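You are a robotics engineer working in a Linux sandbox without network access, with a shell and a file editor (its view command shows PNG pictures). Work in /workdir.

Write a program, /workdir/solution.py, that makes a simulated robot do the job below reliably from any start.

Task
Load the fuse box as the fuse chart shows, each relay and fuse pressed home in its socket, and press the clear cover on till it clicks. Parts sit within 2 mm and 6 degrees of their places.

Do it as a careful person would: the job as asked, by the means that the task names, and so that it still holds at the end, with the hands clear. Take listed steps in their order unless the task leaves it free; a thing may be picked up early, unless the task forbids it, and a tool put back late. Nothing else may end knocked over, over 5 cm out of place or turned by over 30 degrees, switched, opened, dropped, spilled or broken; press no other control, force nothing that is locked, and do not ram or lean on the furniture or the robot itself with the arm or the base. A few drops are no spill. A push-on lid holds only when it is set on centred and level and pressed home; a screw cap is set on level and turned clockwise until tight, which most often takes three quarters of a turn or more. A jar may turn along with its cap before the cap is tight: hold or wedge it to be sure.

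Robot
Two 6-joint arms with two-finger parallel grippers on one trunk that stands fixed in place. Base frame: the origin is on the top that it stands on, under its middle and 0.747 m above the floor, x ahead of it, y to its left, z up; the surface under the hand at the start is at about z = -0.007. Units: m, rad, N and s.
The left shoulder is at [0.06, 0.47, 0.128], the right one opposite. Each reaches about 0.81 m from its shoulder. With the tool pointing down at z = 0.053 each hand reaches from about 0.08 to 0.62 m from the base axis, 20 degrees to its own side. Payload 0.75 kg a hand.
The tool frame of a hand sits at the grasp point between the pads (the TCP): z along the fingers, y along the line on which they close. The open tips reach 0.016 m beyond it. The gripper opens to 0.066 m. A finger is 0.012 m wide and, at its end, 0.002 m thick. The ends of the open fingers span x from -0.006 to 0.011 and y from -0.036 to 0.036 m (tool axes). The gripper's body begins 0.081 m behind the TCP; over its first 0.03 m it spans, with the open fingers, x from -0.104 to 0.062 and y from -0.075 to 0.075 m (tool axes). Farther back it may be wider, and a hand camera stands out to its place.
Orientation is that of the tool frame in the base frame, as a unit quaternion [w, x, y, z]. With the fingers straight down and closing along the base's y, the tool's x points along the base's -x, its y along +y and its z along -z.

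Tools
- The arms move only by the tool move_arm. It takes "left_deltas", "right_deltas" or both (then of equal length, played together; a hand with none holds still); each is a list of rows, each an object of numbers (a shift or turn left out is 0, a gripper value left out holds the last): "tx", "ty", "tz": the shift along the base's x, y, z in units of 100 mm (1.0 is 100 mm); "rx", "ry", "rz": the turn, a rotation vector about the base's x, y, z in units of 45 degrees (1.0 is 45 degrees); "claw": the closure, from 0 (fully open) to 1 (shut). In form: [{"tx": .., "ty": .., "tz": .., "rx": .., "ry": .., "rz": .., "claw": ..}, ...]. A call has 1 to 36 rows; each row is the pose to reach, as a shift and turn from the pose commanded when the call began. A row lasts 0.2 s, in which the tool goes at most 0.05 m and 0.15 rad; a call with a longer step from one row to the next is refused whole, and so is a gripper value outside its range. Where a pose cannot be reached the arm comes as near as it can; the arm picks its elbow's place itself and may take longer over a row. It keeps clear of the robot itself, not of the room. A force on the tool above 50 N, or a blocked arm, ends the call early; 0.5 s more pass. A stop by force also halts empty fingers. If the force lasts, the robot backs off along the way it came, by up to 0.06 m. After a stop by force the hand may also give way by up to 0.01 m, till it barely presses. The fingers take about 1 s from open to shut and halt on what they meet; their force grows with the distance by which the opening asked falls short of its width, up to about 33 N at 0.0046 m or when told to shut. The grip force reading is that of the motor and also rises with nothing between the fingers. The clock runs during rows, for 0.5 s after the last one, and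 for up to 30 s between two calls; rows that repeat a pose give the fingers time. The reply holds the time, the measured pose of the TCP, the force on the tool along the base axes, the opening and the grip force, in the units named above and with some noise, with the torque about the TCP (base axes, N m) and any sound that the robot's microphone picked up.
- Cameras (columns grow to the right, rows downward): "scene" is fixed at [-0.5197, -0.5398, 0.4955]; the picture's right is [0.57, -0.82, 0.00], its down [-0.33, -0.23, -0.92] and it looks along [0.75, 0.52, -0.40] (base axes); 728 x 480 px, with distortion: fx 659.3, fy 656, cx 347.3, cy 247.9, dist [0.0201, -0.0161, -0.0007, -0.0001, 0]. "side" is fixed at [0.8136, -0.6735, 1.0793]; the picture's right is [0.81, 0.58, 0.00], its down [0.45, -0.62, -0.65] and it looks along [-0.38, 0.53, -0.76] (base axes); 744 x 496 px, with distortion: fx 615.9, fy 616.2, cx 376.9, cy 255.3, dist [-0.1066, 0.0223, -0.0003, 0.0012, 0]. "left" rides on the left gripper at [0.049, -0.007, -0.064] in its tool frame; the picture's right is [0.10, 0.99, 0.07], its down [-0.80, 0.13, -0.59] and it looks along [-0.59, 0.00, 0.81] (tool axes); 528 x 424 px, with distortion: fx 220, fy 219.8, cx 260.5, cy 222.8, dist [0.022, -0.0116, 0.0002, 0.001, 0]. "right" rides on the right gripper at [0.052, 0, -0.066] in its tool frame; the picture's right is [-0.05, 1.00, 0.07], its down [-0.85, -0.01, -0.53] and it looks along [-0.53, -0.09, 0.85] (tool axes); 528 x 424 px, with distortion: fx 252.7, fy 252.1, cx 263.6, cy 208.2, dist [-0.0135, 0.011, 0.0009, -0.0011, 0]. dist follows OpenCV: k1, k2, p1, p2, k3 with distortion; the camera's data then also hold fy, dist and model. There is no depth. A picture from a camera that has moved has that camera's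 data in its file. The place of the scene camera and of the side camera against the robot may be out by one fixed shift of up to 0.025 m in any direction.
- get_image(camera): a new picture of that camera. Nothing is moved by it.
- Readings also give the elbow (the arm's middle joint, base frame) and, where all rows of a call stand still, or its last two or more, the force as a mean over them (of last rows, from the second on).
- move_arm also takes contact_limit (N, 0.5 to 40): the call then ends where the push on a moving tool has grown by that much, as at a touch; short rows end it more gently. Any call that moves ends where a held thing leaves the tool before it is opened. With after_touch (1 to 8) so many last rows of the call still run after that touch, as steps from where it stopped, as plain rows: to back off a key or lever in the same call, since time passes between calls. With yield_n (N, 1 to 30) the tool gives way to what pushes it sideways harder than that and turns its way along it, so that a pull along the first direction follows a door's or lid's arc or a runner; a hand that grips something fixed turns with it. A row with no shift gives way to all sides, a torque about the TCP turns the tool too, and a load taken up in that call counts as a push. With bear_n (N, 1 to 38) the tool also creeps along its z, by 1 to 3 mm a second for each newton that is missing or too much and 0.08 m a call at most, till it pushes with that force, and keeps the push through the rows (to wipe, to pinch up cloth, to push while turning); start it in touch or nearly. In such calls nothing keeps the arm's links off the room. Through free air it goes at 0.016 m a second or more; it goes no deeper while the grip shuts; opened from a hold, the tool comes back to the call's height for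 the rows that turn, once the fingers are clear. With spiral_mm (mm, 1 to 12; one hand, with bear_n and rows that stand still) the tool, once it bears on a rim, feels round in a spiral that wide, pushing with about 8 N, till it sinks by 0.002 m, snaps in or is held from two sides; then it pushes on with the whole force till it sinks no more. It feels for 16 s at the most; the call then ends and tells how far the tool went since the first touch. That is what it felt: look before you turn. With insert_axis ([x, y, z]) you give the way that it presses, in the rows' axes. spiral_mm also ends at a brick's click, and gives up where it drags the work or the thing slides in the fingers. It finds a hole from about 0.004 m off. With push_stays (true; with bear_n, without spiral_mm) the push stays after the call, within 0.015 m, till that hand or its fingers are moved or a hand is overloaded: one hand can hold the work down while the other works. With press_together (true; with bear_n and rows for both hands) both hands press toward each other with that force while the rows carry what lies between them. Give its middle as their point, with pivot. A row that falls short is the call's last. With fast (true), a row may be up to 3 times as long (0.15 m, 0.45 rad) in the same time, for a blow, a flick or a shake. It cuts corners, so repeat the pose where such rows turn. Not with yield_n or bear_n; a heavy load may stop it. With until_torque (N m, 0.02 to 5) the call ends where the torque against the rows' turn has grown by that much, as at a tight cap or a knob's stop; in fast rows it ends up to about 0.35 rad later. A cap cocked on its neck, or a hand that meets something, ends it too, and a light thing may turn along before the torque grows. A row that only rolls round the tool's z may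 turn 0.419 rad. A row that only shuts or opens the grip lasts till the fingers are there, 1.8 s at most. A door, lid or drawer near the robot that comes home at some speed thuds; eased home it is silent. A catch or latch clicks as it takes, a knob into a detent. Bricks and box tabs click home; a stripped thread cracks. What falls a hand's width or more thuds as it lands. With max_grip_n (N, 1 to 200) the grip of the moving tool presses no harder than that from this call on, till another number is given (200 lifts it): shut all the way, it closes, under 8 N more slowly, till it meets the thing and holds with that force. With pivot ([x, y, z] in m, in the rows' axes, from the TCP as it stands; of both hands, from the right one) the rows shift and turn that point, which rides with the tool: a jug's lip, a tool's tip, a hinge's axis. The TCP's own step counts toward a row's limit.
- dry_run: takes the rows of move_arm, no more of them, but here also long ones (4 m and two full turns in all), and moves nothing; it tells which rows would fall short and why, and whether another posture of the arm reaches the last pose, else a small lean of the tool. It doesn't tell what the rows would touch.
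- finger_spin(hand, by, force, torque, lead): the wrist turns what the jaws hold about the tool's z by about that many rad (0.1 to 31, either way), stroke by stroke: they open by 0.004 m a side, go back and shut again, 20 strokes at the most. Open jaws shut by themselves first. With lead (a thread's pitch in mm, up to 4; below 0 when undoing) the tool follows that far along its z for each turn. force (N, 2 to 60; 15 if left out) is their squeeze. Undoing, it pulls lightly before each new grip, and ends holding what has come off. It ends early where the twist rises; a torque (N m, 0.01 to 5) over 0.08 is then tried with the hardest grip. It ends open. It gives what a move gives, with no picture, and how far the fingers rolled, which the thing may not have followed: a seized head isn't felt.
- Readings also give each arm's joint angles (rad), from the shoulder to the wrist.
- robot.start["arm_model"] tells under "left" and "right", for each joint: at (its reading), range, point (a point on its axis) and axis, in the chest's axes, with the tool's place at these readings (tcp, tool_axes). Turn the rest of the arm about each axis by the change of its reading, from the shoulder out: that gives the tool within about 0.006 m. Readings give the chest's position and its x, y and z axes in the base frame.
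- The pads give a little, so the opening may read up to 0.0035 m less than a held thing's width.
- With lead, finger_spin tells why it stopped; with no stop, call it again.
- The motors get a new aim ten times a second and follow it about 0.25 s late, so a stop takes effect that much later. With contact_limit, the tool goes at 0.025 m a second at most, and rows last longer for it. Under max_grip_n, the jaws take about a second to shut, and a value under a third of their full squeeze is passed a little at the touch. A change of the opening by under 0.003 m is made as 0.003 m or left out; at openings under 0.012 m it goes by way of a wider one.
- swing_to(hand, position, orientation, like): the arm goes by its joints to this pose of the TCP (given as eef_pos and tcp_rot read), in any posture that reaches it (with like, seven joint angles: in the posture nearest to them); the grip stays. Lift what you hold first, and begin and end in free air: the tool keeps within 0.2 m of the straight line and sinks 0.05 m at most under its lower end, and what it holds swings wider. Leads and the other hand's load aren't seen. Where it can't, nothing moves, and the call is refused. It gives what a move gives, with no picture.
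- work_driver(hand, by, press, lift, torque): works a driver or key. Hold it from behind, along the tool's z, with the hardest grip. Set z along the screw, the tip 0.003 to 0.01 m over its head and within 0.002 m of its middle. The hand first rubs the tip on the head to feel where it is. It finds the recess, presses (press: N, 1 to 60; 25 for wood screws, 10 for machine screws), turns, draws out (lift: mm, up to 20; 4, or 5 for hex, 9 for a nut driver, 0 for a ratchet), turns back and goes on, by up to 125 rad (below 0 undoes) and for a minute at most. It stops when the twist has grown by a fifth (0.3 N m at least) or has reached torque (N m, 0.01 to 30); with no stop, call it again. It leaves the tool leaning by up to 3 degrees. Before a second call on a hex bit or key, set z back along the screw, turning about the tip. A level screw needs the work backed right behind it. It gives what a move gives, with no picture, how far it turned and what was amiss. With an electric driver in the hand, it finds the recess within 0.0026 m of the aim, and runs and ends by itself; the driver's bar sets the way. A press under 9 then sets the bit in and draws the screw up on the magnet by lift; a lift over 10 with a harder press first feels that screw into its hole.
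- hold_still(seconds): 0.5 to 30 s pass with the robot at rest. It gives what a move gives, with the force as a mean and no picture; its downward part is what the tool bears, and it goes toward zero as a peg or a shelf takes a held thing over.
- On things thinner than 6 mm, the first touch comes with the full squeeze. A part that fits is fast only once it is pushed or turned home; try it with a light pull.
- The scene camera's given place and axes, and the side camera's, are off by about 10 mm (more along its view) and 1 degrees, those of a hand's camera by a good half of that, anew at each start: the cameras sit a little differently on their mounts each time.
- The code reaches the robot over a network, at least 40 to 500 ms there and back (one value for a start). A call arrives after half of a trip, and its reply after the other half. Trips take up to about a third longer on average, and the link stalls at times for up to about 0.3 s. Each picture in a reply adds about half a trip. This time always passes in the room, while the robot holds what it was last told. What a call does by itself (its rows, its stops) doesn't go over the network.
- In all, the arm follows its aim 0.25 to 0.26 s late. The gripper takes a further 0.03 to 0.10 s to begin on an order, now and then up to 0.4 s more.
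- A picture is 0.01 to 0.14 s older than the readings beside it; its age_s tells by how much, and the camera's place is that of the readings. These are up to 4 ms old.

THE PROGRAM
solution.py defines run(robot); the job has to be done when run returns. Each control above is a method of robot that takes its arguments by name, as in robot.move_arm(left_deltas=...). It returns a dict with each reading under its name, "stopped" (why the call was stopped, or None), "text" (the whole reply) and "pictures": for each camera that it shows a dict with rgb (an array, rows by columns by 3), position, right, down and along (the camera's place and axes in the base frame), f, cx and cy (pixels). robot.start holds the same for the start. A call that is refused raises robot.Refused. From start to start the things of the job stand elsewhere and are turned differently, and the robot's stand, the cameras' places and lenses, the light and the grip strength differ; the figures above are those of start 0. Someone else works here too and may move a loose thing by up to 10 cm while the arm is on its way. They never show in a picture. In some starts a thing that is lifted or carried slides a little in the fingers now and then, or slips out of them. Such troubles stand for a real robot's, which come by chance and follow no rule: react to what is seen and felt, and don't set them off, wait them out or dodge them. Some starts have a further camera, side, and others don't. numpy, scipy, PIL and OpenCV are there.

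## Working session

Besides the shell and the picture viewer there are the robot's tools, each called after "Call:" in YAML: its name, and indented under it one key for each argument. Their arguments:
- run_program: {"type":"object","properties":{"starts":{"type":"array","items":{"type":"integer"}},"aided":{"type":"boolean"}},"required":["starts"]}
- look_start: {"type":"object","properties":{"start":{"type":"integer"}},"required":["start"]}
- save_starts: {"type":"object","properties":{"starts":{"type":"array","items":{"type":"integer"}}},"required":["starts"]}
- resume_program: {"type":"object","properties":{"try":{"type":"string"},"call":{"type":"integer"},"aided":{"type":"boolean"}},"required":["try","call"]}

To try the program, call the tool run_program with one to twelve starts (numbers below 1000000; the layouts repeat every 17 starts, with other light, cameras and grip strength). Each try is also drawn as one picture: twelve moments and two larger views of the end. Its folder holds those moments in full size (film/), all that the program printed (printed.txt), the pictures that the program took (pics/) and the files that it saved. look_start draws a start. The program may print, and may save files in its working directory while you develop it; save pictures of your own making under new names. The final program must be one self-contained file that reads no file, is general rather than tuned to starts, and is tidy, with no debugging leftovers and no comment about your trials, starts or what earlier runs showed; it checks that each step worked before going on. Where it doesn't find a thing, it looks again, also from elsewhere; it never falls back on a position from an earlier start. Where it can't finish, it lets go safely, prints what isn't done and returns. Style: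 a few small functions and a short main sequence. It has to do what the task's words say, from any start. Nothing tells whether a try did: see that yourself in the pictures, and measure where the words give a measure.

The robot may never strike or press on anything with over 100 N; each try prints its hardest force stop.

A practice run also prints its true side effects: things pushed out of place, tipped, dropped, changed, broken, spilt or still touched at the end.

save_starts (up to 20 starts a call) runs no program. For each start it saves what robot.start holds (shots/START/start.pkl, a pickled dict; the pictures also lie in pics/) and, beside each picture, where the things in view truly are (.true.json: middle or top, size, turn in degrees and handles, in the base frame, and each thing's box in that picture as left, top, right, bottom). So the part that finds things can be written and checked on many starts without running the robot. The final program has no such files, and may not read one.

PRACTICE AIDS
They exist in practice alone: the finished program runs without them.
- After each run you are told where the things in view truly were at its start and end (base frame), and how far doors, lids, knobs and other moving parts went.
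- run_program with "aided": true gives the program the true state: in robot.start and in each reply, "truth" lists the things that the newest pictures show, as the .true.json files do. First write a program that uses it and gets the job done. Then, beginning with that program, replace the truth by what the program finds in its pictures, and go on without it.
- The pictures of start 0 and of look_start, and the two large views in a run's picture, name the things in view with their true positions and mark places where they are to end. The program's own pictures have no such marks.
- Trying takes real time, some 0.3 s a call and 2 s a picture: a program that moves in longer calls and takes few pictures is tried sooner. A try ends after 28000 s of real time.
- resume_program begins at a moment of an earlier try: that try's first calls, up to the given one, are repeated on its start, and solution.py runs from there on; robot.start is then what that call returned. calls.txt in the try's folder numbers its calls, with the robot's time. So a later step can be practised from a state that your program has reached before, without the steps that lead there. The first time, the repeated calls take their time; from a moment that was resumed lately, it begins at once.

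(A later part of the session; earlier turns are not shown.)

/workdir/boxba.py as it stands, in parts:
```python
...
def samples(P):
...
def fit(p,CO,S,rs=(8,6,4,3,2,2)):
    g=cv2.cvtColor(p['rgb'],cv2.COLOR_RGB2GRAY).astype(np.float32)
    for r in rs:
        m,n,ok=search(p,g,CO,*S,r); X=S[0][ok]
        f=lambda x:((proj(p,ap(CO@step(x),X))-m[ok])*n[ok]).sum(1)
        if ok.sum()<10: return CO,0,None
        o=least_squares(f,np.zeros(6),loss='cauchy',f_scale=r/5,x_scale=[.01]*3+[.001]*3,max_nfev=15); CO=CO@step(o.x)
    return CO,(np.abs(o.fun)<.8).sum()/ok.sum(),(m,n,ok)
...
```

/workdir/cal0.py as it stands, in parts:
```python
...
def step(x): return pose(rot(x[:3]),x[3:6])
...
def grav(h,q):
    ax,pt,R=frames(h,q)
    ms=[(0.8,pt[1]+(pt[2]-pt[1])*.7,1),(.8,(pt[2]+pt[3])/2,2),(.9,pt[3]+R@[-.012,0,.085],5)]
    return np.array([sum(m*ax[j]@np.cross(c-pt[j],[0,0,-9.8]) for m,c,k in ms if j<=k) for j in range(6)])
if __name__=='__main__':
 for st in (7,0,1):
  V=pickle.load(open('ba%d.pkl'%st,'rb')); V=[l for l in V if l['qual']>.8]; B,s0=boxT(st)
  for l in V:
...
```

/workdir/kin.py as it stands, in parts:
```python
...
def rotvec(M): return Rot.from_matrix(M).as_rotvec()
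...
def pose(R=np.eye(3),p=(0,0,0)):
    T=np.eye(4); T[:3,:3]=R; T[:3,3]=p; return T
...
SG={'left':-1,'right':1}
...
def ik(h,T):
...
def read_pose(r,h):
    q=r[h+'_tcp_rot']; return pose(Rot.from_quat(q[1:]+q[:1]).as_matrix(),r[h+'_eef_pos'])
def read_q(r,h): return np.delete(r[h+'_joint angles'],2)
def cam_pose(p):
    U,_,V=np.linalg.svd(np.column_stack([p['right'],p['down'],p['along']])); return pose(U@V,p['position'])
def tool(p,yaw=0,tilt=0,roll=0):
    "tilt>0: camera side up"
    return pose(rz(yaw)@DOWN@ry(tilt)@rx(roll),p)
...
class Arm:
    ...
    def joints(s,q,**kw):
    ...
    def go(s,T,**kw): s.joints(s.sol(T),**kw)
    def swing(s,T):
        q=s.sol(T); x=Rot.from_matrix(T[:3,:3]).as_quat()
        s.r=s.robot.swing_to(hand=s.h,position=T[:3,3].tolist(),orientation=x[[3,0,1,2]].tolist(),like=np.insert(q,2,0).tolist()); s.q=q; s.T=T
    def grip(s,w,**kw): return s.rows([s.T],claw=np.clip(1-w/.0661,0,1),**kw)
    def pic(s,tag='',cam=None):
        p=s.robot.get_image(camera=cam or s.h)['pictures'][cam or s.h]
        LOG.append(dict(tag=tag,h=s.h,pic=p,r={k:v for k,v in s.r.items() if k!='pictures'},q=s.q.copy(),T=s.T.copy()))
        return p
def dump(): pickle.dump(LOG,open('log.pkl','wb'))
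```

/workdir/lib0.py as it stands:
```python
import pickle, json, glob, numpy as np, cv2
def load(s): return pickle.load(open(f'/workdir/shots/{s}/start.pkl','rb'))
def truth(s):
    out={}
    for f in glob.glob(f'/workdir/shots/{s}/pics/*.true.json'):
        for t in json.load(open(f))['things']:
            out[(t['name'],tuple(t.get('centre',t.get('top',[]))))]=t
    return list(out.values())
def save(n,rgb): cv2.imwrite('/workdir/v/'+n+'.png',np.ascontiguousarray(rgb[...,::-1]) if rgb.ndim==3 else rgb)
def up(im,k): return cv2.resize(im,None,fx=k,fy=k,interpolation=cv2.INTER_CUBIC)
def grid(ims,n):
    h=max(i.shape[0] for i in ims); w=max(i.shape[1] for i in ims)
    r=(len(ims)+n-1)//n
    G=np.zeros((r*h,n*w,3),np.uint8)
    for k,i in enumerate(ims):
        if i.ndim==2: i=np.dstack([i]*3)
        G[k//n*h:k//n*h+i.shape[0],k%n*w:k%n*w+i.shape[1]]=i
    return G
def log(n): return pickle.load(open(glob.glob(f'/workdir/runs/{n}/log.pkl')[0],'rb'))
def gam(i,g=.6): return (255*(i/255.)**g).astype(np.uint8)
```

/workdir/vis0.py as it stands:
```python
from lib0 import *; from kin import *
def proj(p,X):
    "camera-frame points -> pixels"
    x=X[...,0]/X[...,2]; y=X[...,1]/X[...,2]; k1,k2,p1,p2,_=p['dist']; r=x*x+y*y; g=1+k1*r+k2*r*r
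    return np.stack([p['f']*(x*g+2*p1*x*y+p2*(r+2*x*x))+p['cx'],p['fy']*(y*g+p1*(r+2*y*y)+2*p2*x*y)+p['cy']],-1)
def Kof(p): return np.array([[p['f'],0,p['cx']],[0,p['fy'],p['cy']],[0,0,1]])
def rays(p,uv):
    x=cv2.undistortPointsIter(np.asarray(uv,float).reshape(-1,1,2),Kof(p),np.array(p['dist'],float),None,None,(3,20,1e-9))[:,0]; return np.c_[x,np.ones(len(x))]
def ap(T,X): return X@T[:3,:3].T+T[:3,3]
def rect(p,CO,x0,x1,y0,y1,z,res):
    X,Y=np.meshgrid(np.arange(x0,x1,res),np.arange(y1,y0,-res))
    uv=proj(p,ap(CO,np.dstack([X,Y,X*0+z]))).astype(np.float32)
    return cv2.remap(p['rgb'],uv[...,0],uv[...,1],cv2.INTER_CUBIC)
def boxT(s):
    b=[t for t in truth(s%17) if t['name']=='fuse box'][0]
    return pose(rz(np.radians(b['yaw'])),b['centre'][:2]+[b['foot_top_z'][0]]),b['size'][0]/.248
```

```bash
cd /workdir
cat > solution.py <<'E'
import sys; sys.path.insert(0,'/workdir')
from kin import *
def view(A,c,yaw,tilt,d,roll=0,v=(-.3,0,.954)):
    T=tool([0,0,0],yaw,np.radians(tilt),roll)
    T[:3,3]=c-T[:3,:3]@np.array(v)*d-T[:3,:3]@[.05,0,-.065]
    qs=[q for q in ik(A.h,T) if q[4]>.2]
    return qs[0] if qs else None
def run(robot):
  try:
    L=Arm(robot,'left'); R=Arm(robot,'right')
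    tr=robot.start['truth']; b=tr[0]; c=np.array(b['centre'])
    R.swing(tool([.25,-.35,.25])); L.swing(tool([.25,.35,.25]))
    rng=np.random.default_rng(0)
    for A in (L,R):
        home=A.T
        for yaw in np.radians([-120,-60,0,60,120])+SG[A.h]*1.0:
            for tilt,d in ((35,.14),(10,.11),(-15,.14)):
                q=view(A,c+[0,0,.02],yaw,tilt,d+.07,rng.uniform(-.3,.3),(-.2,0,.98))
                if q is not None: A.joints(q); A.pic('box')
        for i in ((2,3,7,14) if A is L else (12,)):
            p=np.array(tr[i]['centre'])
            A.go(tool([.3,-.15*SG[A.h],.2]))
            for yaw,tilt in ((0,20),(60,-10),(120,-10),(-60,-10),(-120,-10)):
                yaw=np.radians(yaw)+SG[A.h]*1.0
                q0=view(A,p+[0,0,.08],yaw,tilt,.11); q=view(A,p,yaw,tilt,.115)
                if q is not None and q0 is not None: A.joints(q0); A.joints(q); A.pic('part%d'%i); A.joints(q0)
        A.go(tool([.14,-.1*SG[A.h],.1],0,.3))
        for w in (.066,.05,.035,.02,0,.066): A.grip(w); A.pic('fing')
        A.go(home)
    for yaw,tilt,d in ((0,20,.25),(60,10,.25),(120,-10,.25),(180,-10,.25),(0,-20,.22),(60,-20,.22),(-60,0,.22)):
        q=view(R,np.array([.43,-.26,.05]),np.radians(yaw),tilt,d,0,(-.2,0,.98))
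        if q is not None: R.joints(q); R.pic('cover')
    R.go(home)
    L.go(tool([.3,.1,.15]))
    R.go(tool([.3,-.03,.16],np.pi/2,np.radians(-45)))
    L.grip(.025)
    for yaw in (0,-90,-180):
        L.go(tool([.3,.08,.12],np.radians(yaw))); L.pic('grip','right')
  finally: dump()
E
```

```text
(no output)
```

Call:
run_program:
  starts: [7]
  aided: true

```text
start 7: the program ran to its end; ended at 249 s after 175 calls; force stops 0; side effects: none; picture: runs/004_start7/film.png
truly, at the start (base frame, m): fuse box middle [0.307, 0.024, 0.021], turned -84.0 degrees; power relay middle [0.248, 0.441, 0.01], turned 55.0 degrees; micro relay middle [0.459, 0.063, 0.007], turned 122.0 degrees; power relay middle [0.153, 0.346, 0.01], turned -64.0 degrees; micro relay middle [0.506, 0.021, 0.007], turned -147.0 degrees; power relay middle [0.205, 0.233, 0.017], turned -103.0 degrees; large blade fuse middle [0.27, 0.277, 0.02], turned 90.0 degrees; large blade fuse middle [0.46, 0.193, 0.004], turned 147.0 degrees; large blade fuse middle [0.157, 0.195, 0.004], turned 105.0 degrees; large blade fuse middle [0.399, 0.303, 0.004], turned -61.0 degrees; large blade fuse middle [0.182, 0.065, 0.004], turned 78.0 degrees; small blade fuse middle [0.506, -0.065, 0.002], turned 87.0 degrees; small blade fuse middle [0.172, -0.194, 0.002], turned 154.0 degrees; small blade fuse middle [0.402, 0.062, 0.002], turned 179.0 degrees; small blade fuse middle [0.16, -0.049, 0.002], turned 14.0 degrees; small blade fuse middle [0.246, -0.224, 0.012], turned 180.0 degrees
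truly, at the end (base frame, m): fuse box middle [0.307, 0.024, 0.021], turned -84.0 degrees; power relay middle [0.248, 0.441, 0.01], turned 55.0 degrees; micro relay middle [0.459, 0.063, 0.007], turned 122.0 degrees; power relay middle [0.153, 0.346, 0.01], turned -64.0 degrees; micro relay middle [0.506, 0.021, 0.007], turned -147.0 degrees; power relay middle [0.205, 0.233, 0.017], turned -103.0 degrees; large blade fuse middle [0.27, 0.277, 0.02], turned 90.0 degrees; large blade fuse middle [0.46, 0.193, 0.004], turned 147.0 degrees; large blade fuse middle [0.157, 0.195, 0.004], turned 105.0 degrees; large blade fuse middle [0.399, 0.303, 0.004], turned -61.0 degrees; large blade fuse middle [0.182, 0.065, 0.004], turned 78.0 degrees; small blade fuse middle [0.506, -0.065, 0.002], turned 87.0 degrees; small blade fuse middle [0.172, -0.194, 0.002], turned 154.0 degrees; small blade fuse middle [0.402, 0.062, 0.002], turned 179.0 degrees; small blade fuse middle [0.16, -0.049, 0.002], turned 14.0 degrees; small blade fuse middle [0.246, -0.224, 0.012], turned 180.0 degrees
xes: [[1.0, 0.0, 0.0], [0.0, 1.0, 0.0], [0.0, 0.0, 1.0]]
joint err [ 0.03  0.23 -0.55  0.02  0.36  0.13] 
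right_gripper_force: 0.1
right_joint angles: [0.571, -0.428, 0.0, 1.929, 0.0, 1.658, 0.565]
right_elbow: [0.0009, -0.5079, 0.426]
left joints allow a turn about the tool's z of: [1.396, -4.538]
chest position: [-0.0001, -0.0001, 0.128]
chest axes: [[1.0, 0.0, 0.0], [0.0, 1.0, 0.0], [0.0, 0.0, 1.0]]
joint err [ 0.06  0.01 -0.15 -0.02  0.12  0.14] 
right_gripper_force: 0.0
right_joint angles: [0.571, -0.428, 0.0, 1.929, 0.0, 1.658, 0.565]
right_elbow: [0.0009, -0.5079, 0.426]
left joints allow a turn about the tool's z of: [4.189, -1.745]
chest position: [-0.0001, -0.0001, 0.128]
chest axes: [[1.0, 0.0, 0.0], [0.0, 1.0, 0.0], [0.0, 0.0, 1.0]]
joint err [ 0.11  0.02 -0.16  0.    0.13  0.15] 
right_gripper_force: 0.0
right_joint angles: [0.571, -0.428, 0.0, 1.929, 0.0, 1.658, 0.565]
right_elbow: [0.0009, -0.5079, 0.426]
left joints allow a turn about the tool's z of: [3.665, -2.269]
chest position: [-0.0001, -0.0001, 0.128]
chest axes: [[1.0, 0.0, 0.0], [0.0, 1.0, 0.0], [0.0, 0.0, 1.0]]
joint err [ 0.05  0.02 -0.16 -0.01  0.14  0.09] 6
right_gripper_force: 0.1
right_joint angles: [0.553, -0.428, 0.0, 1.929, 0.002, 1.656, 0.562]
right_elbow: [0.0, -0.5069, 0.4258]
left joints allow a turn about the tool's z of: [4.014, -1.92]
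chest position: [-0.0001, -0.0001, 0.128]
chest axes: [[1.0, 0.0, 0.0], [0.0, 1.0, 0.0], [0.0, 0.0, 1.0]]
joint err [ 0.05  0.01 -0.15 -0.    0.13  0.09] 
right_gripper_force: 0.1
right_joint angles: [0.888, 0.166, 0.0, 1.819, 0.773, 0.677, -1.169]
right_elbow: [0.1281, -0.386, 0.414]
left joints allow a turn about the tool's z of: [4.014, -1.92]
chest position: [-0.0001, -0.0001, 0.128]
chest axes: [[1.0, 0.0, 0.0], [0.0, 1.0, 0.0], [0.0, 0.0, 1.0]]
joint err [ 0.03  0.02 -0.17  0.02  0.16  0.09] right_gripper_force: 0.1
right_joint angles: [0.892, 0.166, 0.0, 1.819, 0.777, 0.677, -1.176]
right_elbow: [0.1281, -0.386, 0.414]
left joints allow a turn about the tool's z of: [2.443, -3.491]
chest position: [-0.0001, -0.0001, 0.128]
chest axes: [[1.0, 0.0, 0.0], [0.0, 1.0, 0.0], [0.0, 0.0, 1.0]]
joint err [ 0.04  0.05 -0.21  0.01  0.21  0.1 ] right_gripper_force: 0.1
right_joint angles: [0.892, 0.166, 0.0, 1.819, 0.777, 0.677, -1.176]
right_elbow: [0.1281, -0.386, 0.414]
left joints allow a turn about the tool's z of: [0.873, -5.061]
chest position: [-0.0001, -0.0001, 0.128]
chest axes: [[1.0, 0.0, 0.0], [0.0, 1.0, 0.0], [0.0, 0.0, 1.0]]
```

```bash
cd /workdir; grep -a -E "joint err|STOP" runs/004_start7/printed.txt | cut -c1-70 | head -8; python3 -c "
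from lib0 import *
L=log('004_start7')
for l in L:
    ex={k:v for k,v in l['r'].items() if k[:5] not in ('left_','right','chest','text','time','truth','left ') and v}
    if ex: print(l['tag'],ex)
print([l['tag'] for l in L])
for l in L:
    if l['tag']=='part2': print(l['q'].round(2),l['r']['left_joint angles'],[k for k in l['r']['text'].split('\n') if k[:5]=='left '])
"
```

```text
joint err [ 0.   -0.01  0.06  0.01 -0.02  0.02] 6
joint err [-0.01 -0.05 -0.05  0.02  0.1  -0.04] .066
joint err [-0.01 -0.   -0.05  0.    0.08 -0.02] 6
joint err [ 0.   -0.01 -0.05  0.    0.08 -0.01] 
joint err [ 0.   -0.05 -0.06  0.01  0.11 -0.02] 66
joint err [ 0.01 -0.   -0.05 -0.    0.08 -0.  ] 
joint err [ 0.   -0.01 -0.07 -0.01  0.08  0.02] 
joint err [-0.01 -0.05 -0.05 -0.02  0.11  0.02] 6
['box', 'box', 'box', 'box', 'box', 'box', 'box', 'box', 'box', 'box', 'box', 'part2', 'part2', 'part3', 'part3', 'part3', 'part3', 'part3', 'part7', 'part7', 'part7', 'part7', 'part7', 'part14', 'part14', 'part14', 'part14', 'fing', 'fing', 'fing', 'fing', 'fing', 'fing', 'box', 'box', 'box', 'box', 'box', 'box', 'part12', 'part12', 'part12', 'part12', 'part12', 'fing', 'fing', 'fing', 'fing', 'fing', 'fing', 'cover', 'cover', 'cover', 'cover', 'cover', 'cover', 'grip', 'grip', 'grip']
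[ 0.83  0.79  0.93 -0.14  1.31  0.91] [0.833, 0.796, 0.0, 0.948, -0.134, 1.306, 0.906] ["left joints allow a turn about the tool's z of: [3.84, -2.094]"]
[ 0.75  0.84  0.84  0.17  1.42 -1.32] [0.754, 0.859, 0.0, 0.833, 0.166, 1.421, -1.312] ["left joints allow a turn about the tool's z of: [1.745, -4.363]"]
```

```bash
cd /workdir; python3 -c "
from vis0 import *
np.set_printoptions(suppress=True,linewidth=200,precision=3)
L=log('004_start7')
for l in L[18:34]+L[44:51]:
    T=read_pose(l['r'],l['h']); print(l['tag'],l['T'][:3,3],T[:3,3]-l['T'][:3,3],rotvec(T[:3,:3]@l['T'][:3,:3].T),read_q(l['r'],l['h'])-l['q'])
ims=[]
for l in L:
    if l['tag'][:4]=='part': ims.append(up(l['pic']['rgb'][100:220,200:330],3))
save('a',grid(ims[:16],4))
"; grep -a -E "joint err|STOP" runs/004_start7/printed.txt | cut -c1-50 | tail -16
```

```text
part7 [0.476 0.168 0.041] [-0.025 -0.012  0.028] [ 0.026 -0.051  0.136] [ 0.045 -0.094  0.085  0.009  0.009  0.192]
part7 [0.467 0.193 0.051] [-0.02  -0.015  0.045] [-0.001 -0.057  0.16 ] [ 0.076 -0.083 -0.018 -0.068  0.094  0.25 ]
part7 [0.463 0.2   0.051] [-0.02  -0.013  0.045] [ 0.055 -0.029  0.16 ] [ 0.065 -0.038 -0.081 -0.039  0.176  0.207]
part7 [0.457 0.186 0.051] [-0.02  -0.016  0.046] [-0.039  0.05   0.159] [ 0.028 -0.085 -0.011  0.054  0.08   0.191]
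part7 [0.453 0.193 0.051] [-0.02  -0.015  0.046] [0.019 0.076 0.172] [ 0.026 -0.033 -0.088  0.057  0.169  0.208]
part14 [ 0.167 -0.049  0.049] [-0.019 -0.013  0.033] [ 0.026 -0.06   0.156] [ 0.059  0.067 -0.223 -0.051  0.218  0.183]
part14 [ 0.163 -0.042  0.049] [-0.017 -0.017  0.027] [ 0.058 -0.03  -0.429] [ 0.069  0.053 -0.18  -0.089  0.125 -0.376]
part14 [ 0.157 -0.056  0.049] [-0.018 -0.017  0.031] [ 0.015  0.049 -0.422] [ 0.009  0.095 -0.275  0.073  0.271 -0.395]
part14 [ 0.153 -0.049  0.049] [-0.014 -0.019  0.026] [0.071 0.024 0.037] [ 0.03   0.122 -0.31   0.008  0.245  0.109]
fing [0.14 0.1  0.1 ] [-0.016 -0.022  0.037] [ 0.023 -0.015  0.031] [ 0.063  0.014 -0.151 -0.019  0.123  0.139]
fing [0.14 0.1  0.1 ] [-0.016 -0.022  0.037] [ 0.023 -0.013  0.033] [ 0.063  0.014 -0.151 -0.017  0.123  0.139]
fing [0.14 0.1  0.1 ] [-0.015 -0.023  0.037] [ 0.02  -0.017  0.035] [ 0.063  0.014 -0.151 -0.021  0.121  0.14 ]
fing [0.14 0.1  0.1 ] [-0.016 -0.022  0.037] [ 0.021 -0.013  0.033] [ 0.063  0.014 -0.151 -0.019  0.123  0.14 ]
fing [0.14 0.1  0.1 ] [-0.016 -0.023  0.037] [ 0.021 -0.013  0.035] [ 0.063  0.014 -0.151 -0.017  0.123  0.14 ]
fing [0.14 0.1  0.1 ] [-0.016 -0.022  0.037] [ 0.021 -0.013  0.035] [ 0.063  0.012 -0.148 -0.017  0.121  0.14 ]
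box [ 0.322 -0.065  0.15 ] [-0.003 -0.005 -0.01 ] [-0.024  0.013 -0.003] [-0.001  0.003  0.021 -0.01  -0.     0.003]
fing [ 0.14 -0.1   0.1 ] [-0.003 -0.005 -0.007] [-0.022  0.003  0.003] [ 0.004  0.005  0.02  -0.003 -0.003 -0.001]
fing [ 0.14 -0.1   0.1 ] [-0.003 -0.005 -0.007] [-0.018  0.003  0.003] [ 0.004  0.005  0.02  -0.003 -0.005 -0.001]
fing [ 0.14 -0.1   0.1 ] [-0.003 -0.005 -0.007] [-0.023  0.005  0.006] [ 0.004  0.005  0.018 -0.003  0.001 -0.001]
fing [ 0.14 -0.1   0.1 ] [-0.003 -0.004 -0.007] [-0.018  0.003  0.005] [ 0.004  0.005  0.018 -0.002 -0.005 -0.001]
fing [ 0.14 -0.1   0.1 ] [-0.003 -0.005 -0.007] [-0.018  0.003  0.005] [ 0.004  0.005  0.018 -0.002 -0.003 -0.001]
fing [ 0.14 -0.1   0.1 ] [-0.003 -0.004 -0.008] [-0.02   0.003  0.003] [ 0.004  0.009  0.018 -0.002 -0.005 -0.001]
cover [ 0.446 -0.233  0.227] [-0.    -0.003 -0.009] [-0.009  0.016 -0.012] [-0.006  0.001  0.028  0.    -0.01   0.007]
joint err [ 0.06  0.13 -0.36 -0.06  0.28  0.17] 
joint err [ 0.07  0.19 -0.49 -0.11  0.28 -0.43] 
joint err [ 0.07  0.05 -0.18 -0.09  0.13 -0.38] 
joint err [ 0.07  0.17 -0.44 -0.1   0.25 -0.42] 
joint err [ 0.01  0.15 -0.39  0.08  0.32 -0.37] 6
joint err [ 0.01  0.09 -0.28  0.07  0.27 -0.39] 6
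joint err [ 0.01  0.16 -0.41  0.08  0.32 -0.38] 6
joint err [ 0.02  0.27 -0.63  0.03  0.4   0.15] 
joint err [ 0.03  0.12 -0.31  0.01  0.25  0.11] 
joint err [ 0.03  0.23 -0.55  0.02  0.36  0.13] 
joint err [ 0.06  0.01 -0.15 -0.02  0.12  0.14] 
joint err [ 0.11  0.02 -0.16  0.    0.13  0.15] 
joint err [ 0.05  0.02 -0.16 -0.01  0.14  0.09] 6
joint err [ 0.05  0.01 -0.15 -0.    0.13  0.09] 
joint err [ 0.03  0.02 -0.17  0.02  0.16  0.09] ri
joint err [ 0.04  0.05 -0.21  0.01  0.21  0.1 ] ri
```

View /workdir/v/a.png

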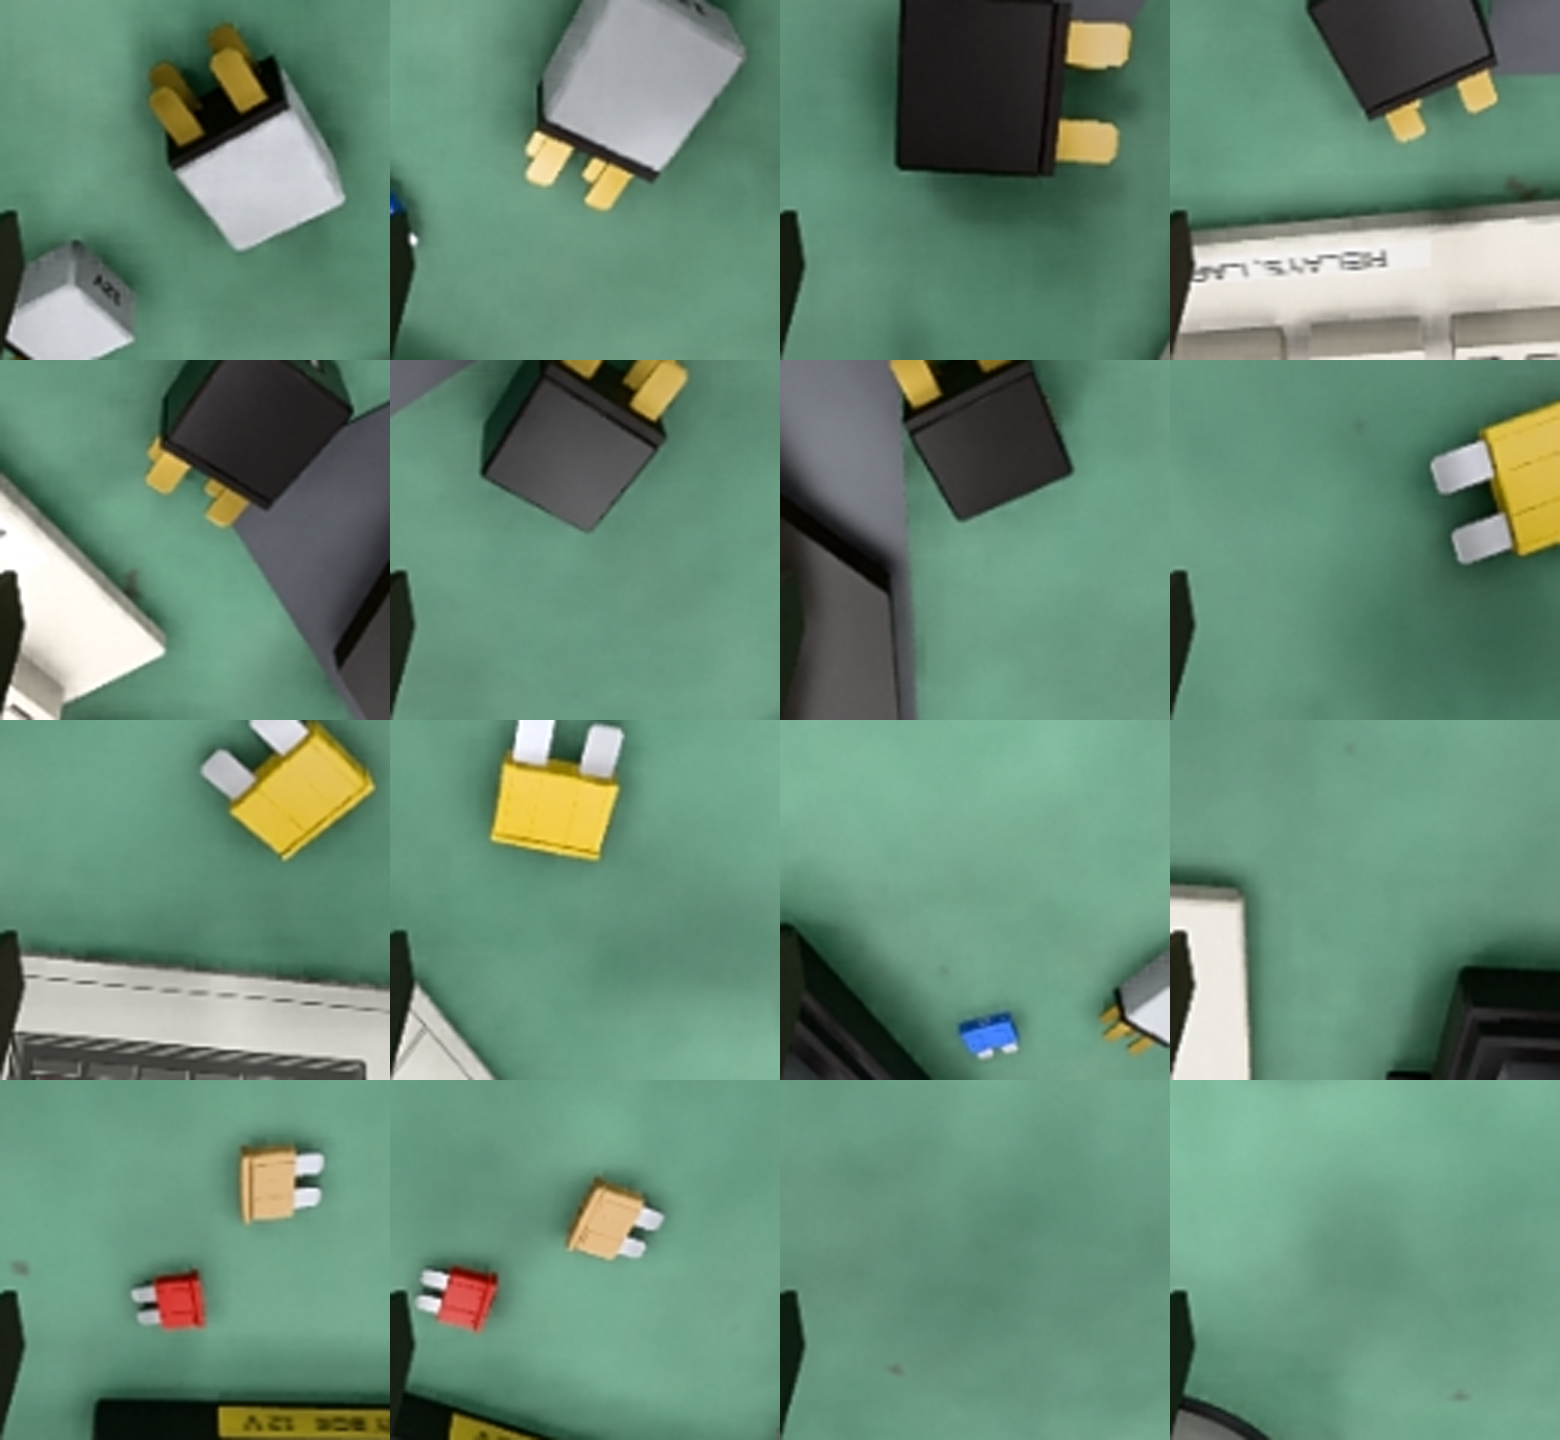

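```bash
cd /workdir; cat > cal1.py <<'E'
from cal0 import *
import boxba
P=dict(pr=39,pl=39,ps=32,yr=43.9,yl=0,ys=-40,zr=43.5,zl=43.5,zs=38,
 Pw=32.35,Pd=26.15,Pa=16,Pb=11,Psw=7.9,Psd=1.8, Mw=27.4,Md=19.7,Ma=12,Mb=8,Msw=6.4,Msd=1.8, Lw=33.4,Ld=13.3,La=16.4,Lsw=9.5,Lsd=1.8, Sw=23.3,Sd=9.5,Sa=9.3,Ssw=6.8,Ssd=1.8)
S=boxba.samples(P)
def fk2(h,q,d):
    s=SG[h]; A=rot([d[3],d[4],0])@rz(s*q[0])
    e=sh(h)+d[:3]+A@ry(q[1]+BEND)@[0,0,UP+d[5]]
    F=A@ry(q[1]+q[2]-np.pi/2); w=e+F[:,0]*(FORE+d[6])
    R=F@rx(s*q[3])@ry(q[4])@rx(s*q[5])@TOOL
    return pose(R,w+R[:,2]*HAND)
if __name__=='__main__':
 for st in (7,0,1):
  V=pickle.load(open('ba%d.pkl'%st,'rb')); V=[l for l in V if l['qual']>.8]; B,s0=boxT(st)
  M={h:np.mean([inv(read_pose(l['r'],h))@cam_pose(l['pic']) for l in V if l['h']==h],0) for h in SG}
  for l in V:
    CO=l['CO'].copy(); CO[:3,3]*=39/38
    l['CO']=boxba.fit(l['pic'],CO,S,(4,3,2,2))[0]
    l['qr']=min(ik(l['h'],cam_pose(l['pic'])@inv(M[l['h']])),key=lambda q:np.abs(q-l['q']).max()); l['g']=grav(l['h'],l['qr'])
  for mode in ('','base','tilt','len','G','B','base tilt len G B'):
    def f(x,show=False):
        out=[]
        for l in V:
            y=x[7:38] if l['h']=='left' else x[38:]
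            q=l['qr']+y[:6]+(y[6:12]*l['g'] if 'G' in mode else 0)+(y[25:31]*np.tanh((l['q']-l['qr'])/.003) if 'B' in mode else 0)
            C=fk2(l['h'],q,y[18:25]*np.repeat(['base' in mode,'tilt' in mode,'len' in mode],[3,2,2]))@M[l['h']]@step(y[12:18])
            CO=l['CO'].copy(); CO[:3,3]*=s0*(1+x[6])
            E=inv(C)@B@step(x[:6])@inv(CO)
            out.append(np.r_[np.degrees(rotvec(E[:3,:3]))*3,(ap(E,np.array([0,-.03,.15]))-[0,-.03,.15])*1e3])
        if show: return np.array(out)/[3,3,3,1,1,1]
        return np.r_[np.ravel(out),x*10]
    o=least_squares(f,np.zeros(69)); x=o.x
    print(st,mode,'rms',f(x,True).std(0),'box',np.degrees(x[:3]),x[3:6]*1e3,round(x[6],3))
    if mode in('','base tilt len G B'):
      for h,y in zip(SG,(x[7:38],x[38:])): print('    off',np.degrees(y[:6]),'cam',np.degrees(y[12:15]),y[15:18]*1e3,y[18:25]*1e3,(M[h]@step(y[12:18]))[:3,3]*1e3)
E
export OMP_NUM_THREADS=1; time python3 cal1.py
```

```text
7  rms [0.16 0.1  0.07 0.2  0.23 0.28] box [ 0.05 -0.23 -0.57] [ 3.71 -0.99  1.11] -0.001
    off [ 1.34 -0.14 -0.   -1.33 -1.72 -1.02] cam [ 0.48 -1.01  0.52] [ 1.    1.49 -9.27] [-0. -0.  0.  0.  0.  0. -0.] [ 57.13  -8.79 -73.73]
    off [-0.87 -0.37  0.18  0.75  1.56 -1.48] cam [ 0.54  0.22 -1.62] [ 2.1   3.49 -4.01] [0. 0. 0. 0. 0. 0. 0.] [ 46.33   5.67 -68.13]
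7 base rms [0.17 0.1  0.07 0.18 0.22 0.21] box [ 0.06 -0.37  0.27] [ 0.03 -0.62  0.49] 0.0
7 tilt rms [0.13 0.1  0.06 0.18 0.2  0.19] box [-0.02  0.01 -0.38] [ 2.18 -0.39  0.3 ] 0.002
7 len rms [0.16 0.1  0.07 0.21 0.24 0.26] box [ 0.05 -0.23 -0.47] [ 1.44 -1.26  0.41] -0.001
7 G rms [0.14 0.09 0.07 0.2  0.24 0.25] box [ 0.09 -0.28 -0.59] [ 4.16 -0.95  2.4 ] 0.003
7 B rms [0.14 0.1  0.08 0.22 0.22 0.24] box [ 0.08 -0.23 -0.53] [ 3.67 -0.5   1.67] 0.003
7 base tilt len G B rms [0.13 0.08 0.06 0.17 0.16 0.15] box [ 0.07 -0.1   0.29] [-1.21 -2.55  1.68] -0.008
    off [ 0.55  0.14  0.61 -1.32 -1.64 -1.  ] cam [ 0.47 -1.01  0.49] [  1.13   4.67 -12.84] [-3.92 -6.68 -2.03 -1.37 -2.89 -5.41 -3.88] [ 56.69  -8.67 -78.49]
    off [-0.04 -0.4   0.87  0.51  1.42 -1.49] cam [ 0.56  0.24 -1.62] [ 2.31  4.96 -5.64] [ 6.58  5.74  0.35  3.9   4.41 -4.89 -1.63] [ 46.01   5.77 -70.31]
0  rms [0.13 0.13 0.05 0.17 0.17 0.23] box [0.04 0.11 0.93] [-5.17  3.83  0.1 ] -0.002
    off [-0.92 -0.09 -0.12  0.45  0.25 -2.33] cam [ 0.15 -1.54  1.75] [ -0.81   1.71 -10.46] [-0. -0. -0. -0. -0. -0.  0.] [ 53.05  -8.76 -72.4 ]
    off [ 0.97  0.   -0.14 -0.79 -3.25 -0.83] cam [-0.49  0.36 -0.67] [-9.31  8.43  6.8 ] [0. 0. 0. 0. 0. 0. 0.] [ 44.34 -10.26 -64.78]
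0 base rms [0.12 0.13 0.05 0.19 0.17 0.21] box [-0.03  0.17  0.08] [-1.24  3.07 -0.15] -0.001
0 tilt rms [0.09 0.12 0.05 0.17 0.16 0.2 ] box [-0.11 -0.05  0.9 ] [-4.51  3.42 -0.29] -0.001
0 len rms [0.12 0.13 0.05 0.19 0.17 0.2 ] box [0.01 0.12 0.94] [-5.73  2.16  0.12] -0.002
0 G rms [0.09 0.13 0.05 0.17 0.17 0.23] box [0.07 0.09 0.94] [-5.05  3.81  1.13] 0.002
0 B rms [0.12 0.13 0.05 0.18 0.16 0.23] box [0.06 0.1  0.95] [-5.16  3.96  0.33] -0.001
0 base tilt len G B rms [0.08 0.11 0.04 0.17 0.15 0.19] box [-0.01 -0.34  0.08] [0.07 0.22 1.28] -0.015
    off [ 0.02 -0.15  0.44  0.42  0.24 -2.28] cam [ 0.18 -1.53  1.7 ] [ -1.14   5.11 -13.99] [ 6.87 -7.3  -4.22 -4.03  6.41 -6.   -6.75] [ 52.38  -8.65 -77.27]
    off [ 0.31  0.79  0.37 -0.76 -3.23 -0.74] cam [-0.58  0.34 -0.57] [-9.33  9.69  5.75] [-7.05  7.44  2.94 12.93 -8.2  -3.95 -3.9 ] [ 43.82 -10.2  -66.33]
1  rms [0.11 0.1  0.09 0.37 0.34 0.56] box [ 0.08  0.15 -0.43] [ 1.69 -0.48 -1.35] 0.012
    off [ 0.29  0.06 -0.01  0.52 -1.15 -1.26] cam [-0.27 -0.89  0.93] [ -1.42   3.54 -12.28] [-0.  0.  0.  0. -0.  0. -0.] [ 49.6   -4.64 -77.19]
    off [-0.39  0.14  0.13 -0.82  0.88  1.36] cam [ 0.25 -0.36  1.34] [ 6.16  6.98 -5.91] [0. 0. 0. 0. 0. 0. 0.] [ 52.61  13.48 -76.14]
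1 base rms [0.11 0.1  0.08 0.37 0.35 0.55] box [ 0.06  0.09 -0.09] [ 0.36 -0.39 -0.94] 0.013
1 tilt rms [0.1  0.1  0.09 0.37 0.33 0.54] box [ 0.01  0.23 -0.42] [ 1.29 -0.65 -1.53] 0.014
1 len rms [0.11 0.09 0.09 0.39 0.3  0.52] box [ 0.04  0.09 -0.54] [ 4.37 -1.83 -1.04] 0.011
1 G rms [0.1  0.09 0.07 0.36 0.3  0.46] box [ 0.05  0.15 -0.41] [ 1.37 -0.99 -0.27] 0.014
1 B rms [0.1  0.1  0.09 0.37 0.34 0.53] box [ 0.09  0.17 -0.43] [ 1.53 -0.49 -1.24] 0.013
1 base tilt len G B rms [0.09 0.09 0.09 0.36 0.25 0.34] box [ 0.1   0.29 -0.11] [-1.29 -6.29  4.2 ] -0.033
    off [ 0.01  0.08  0.75  0.56 -1.1  -1.25] cam [-0.28 -0.87  0.92] [ -1.07   7.56 -14.61] [  0.39 -20.37   0.54  -1.35  -2.25 -12.59 -12.29] [ 47.37  -4.41 -81.28]
    off [-0.02  0.27  2.01 -0.76  0.94  1.38] cam [ 0.34 -0.38  1.35] [  5.5   12.71 -11.1 ] [  6.02  20.08  -4.73  -6.36   3.14 -11.9  -15.35] [ 50.51  12.85 -83.58]
real	0m23.110s
user	0m22.950s
sys	0m0.089s
```

```bash
cd /workdir; cat > fing0.py <<'E'
from cal0 import *
L=log('004_start7')
D={'left':[0.48,-1.01,.52,1,1.49,-9.27],'right':[.54,.22,-1.62,2.1,3.49,-4.01]}
M={h:np.mean([inv(read_pose(l['r'],h))@cam_pose(l['pic']) for l in L if l['h']==h and l['tag']=='fing'],0)@step(np.r_[np.radians(D[h][:3]),np.array(D[h][3:])/1e3]) for h in SG}
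if __name__=='__main__':
  ims=[]
  for h in SG:
    l=[l for l in L if l['tag']=='fing' and l['h']==h][0]; p=dict(l['pic']); p['rgb']=gam(p['rgb'],.45)
    for sg in (-1,1):
        O=pose(np.array([[1,0,0],[0,0,-1],[0,1,0.]]),[0,sg*.033,0])
        im=rect(p,inv(M[h])@O,-.03,.03,-.05,.025,0,.000125)
        for x in range(0,480,40):
            for y in range(0,600,40): cv2.circle(im,(x,y),1 if (x,y)!=(240,200) else 4,(255,255,0),-1)
        ims.append(im[:,40:440])
  F=[l for l in L if l['tag']=='fing']
  save('a',np.vstack([grid(ims,4),np.hstack([gam(up(F[i]['pic']['rgb'][140:340,70:470],2),.45) for i in (1,9)])]))
  save('b',np.hstack([gam(up(l['pic']['rgb'][::-1,::-1][30:330,140:400],2),.5) for l in L if l['tag']=='grip']))
E
python3 fing0.py
```

```text
(no output)
```

View /workdir/v/a.png

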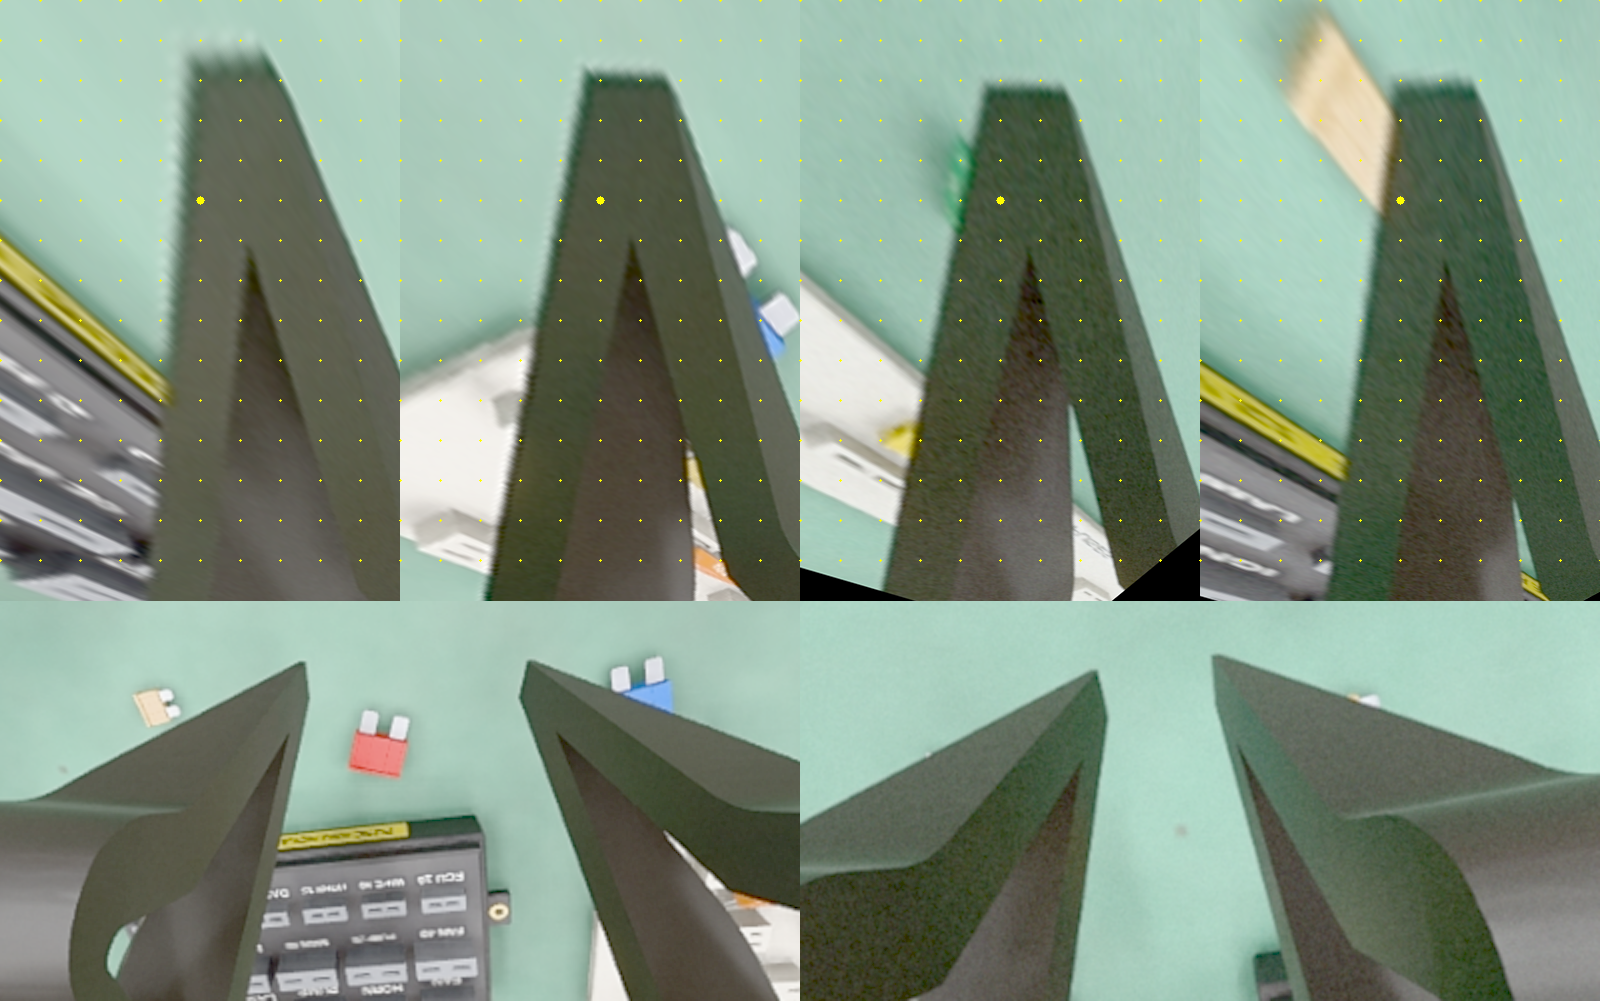

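View /workdir/v/b.png

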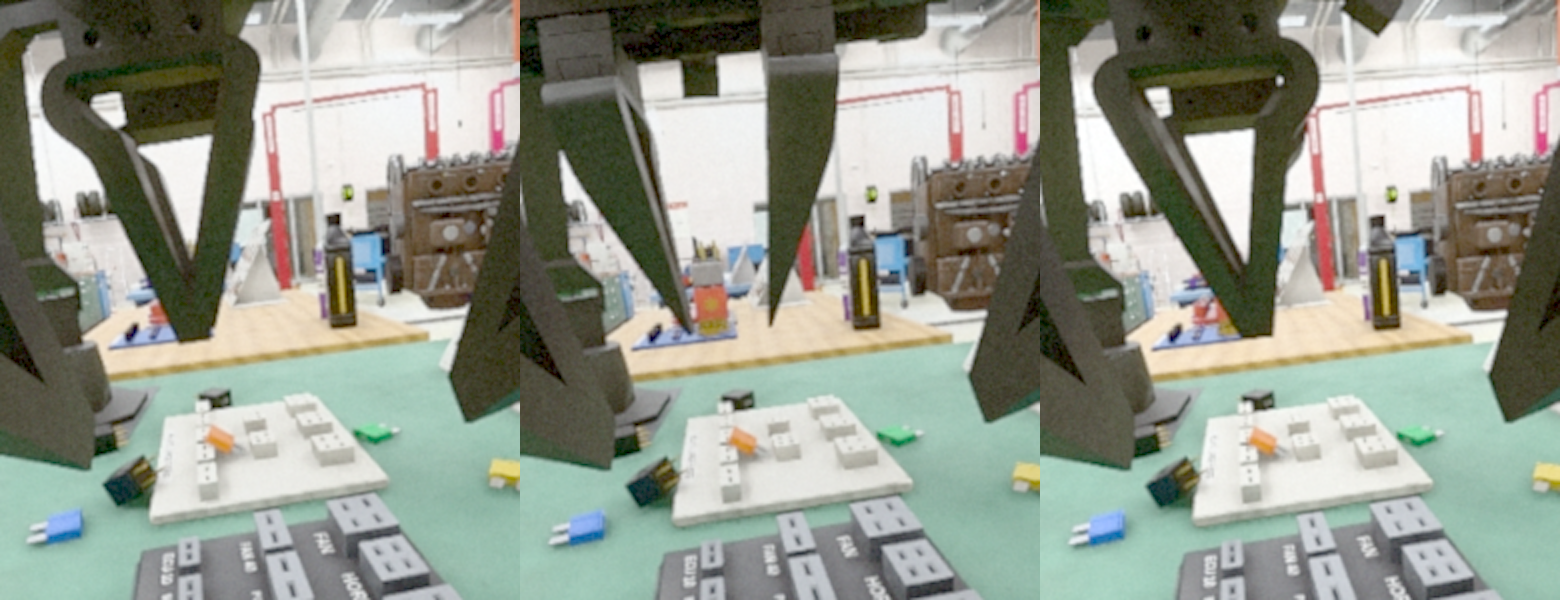

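```bash
cd /workdir; cat > t.py <<'E'
from fing0 import *
L=[l for l in log('003_start7') if l['tag']=='grip']
off={'left':[1.34,-0.14,0,-1.33,-1.72,-1.02],'right':[-0.87,-0.37,0.18,0.75,1.56,-1.48]}
ims=[]
for i,ax in ((5,0),(2,1)):
    l=L[i]; T={h:fk(h,read_q(l['r'],h)+np.radians(off[h])) for h in SG}
    p=dict(l['pic']); p['rgb']=gam(p['rgb'],.5)
    O=pose(np.array([[1,0,0],[0,0,1],[0,-1,0.]]) if ax==0 else np.array([[0,0,-1],[1,0,0],[0,-1,0.]]))
    im=rect(p,inv(T['right']@M['right'])@T['left']@O,-.14,.12,-.03,.24,0,.0004)
    for x in range(0,650,50):
        for y in range(0,675,50): cv2.circle(im,(x,y),2 if (x,y)!=(350,600) else 5,(255,255,0),-1)
    ims.append(im)
save('a',grid(ims,2))
E
python3 t.py
```

```text
(no output)
```

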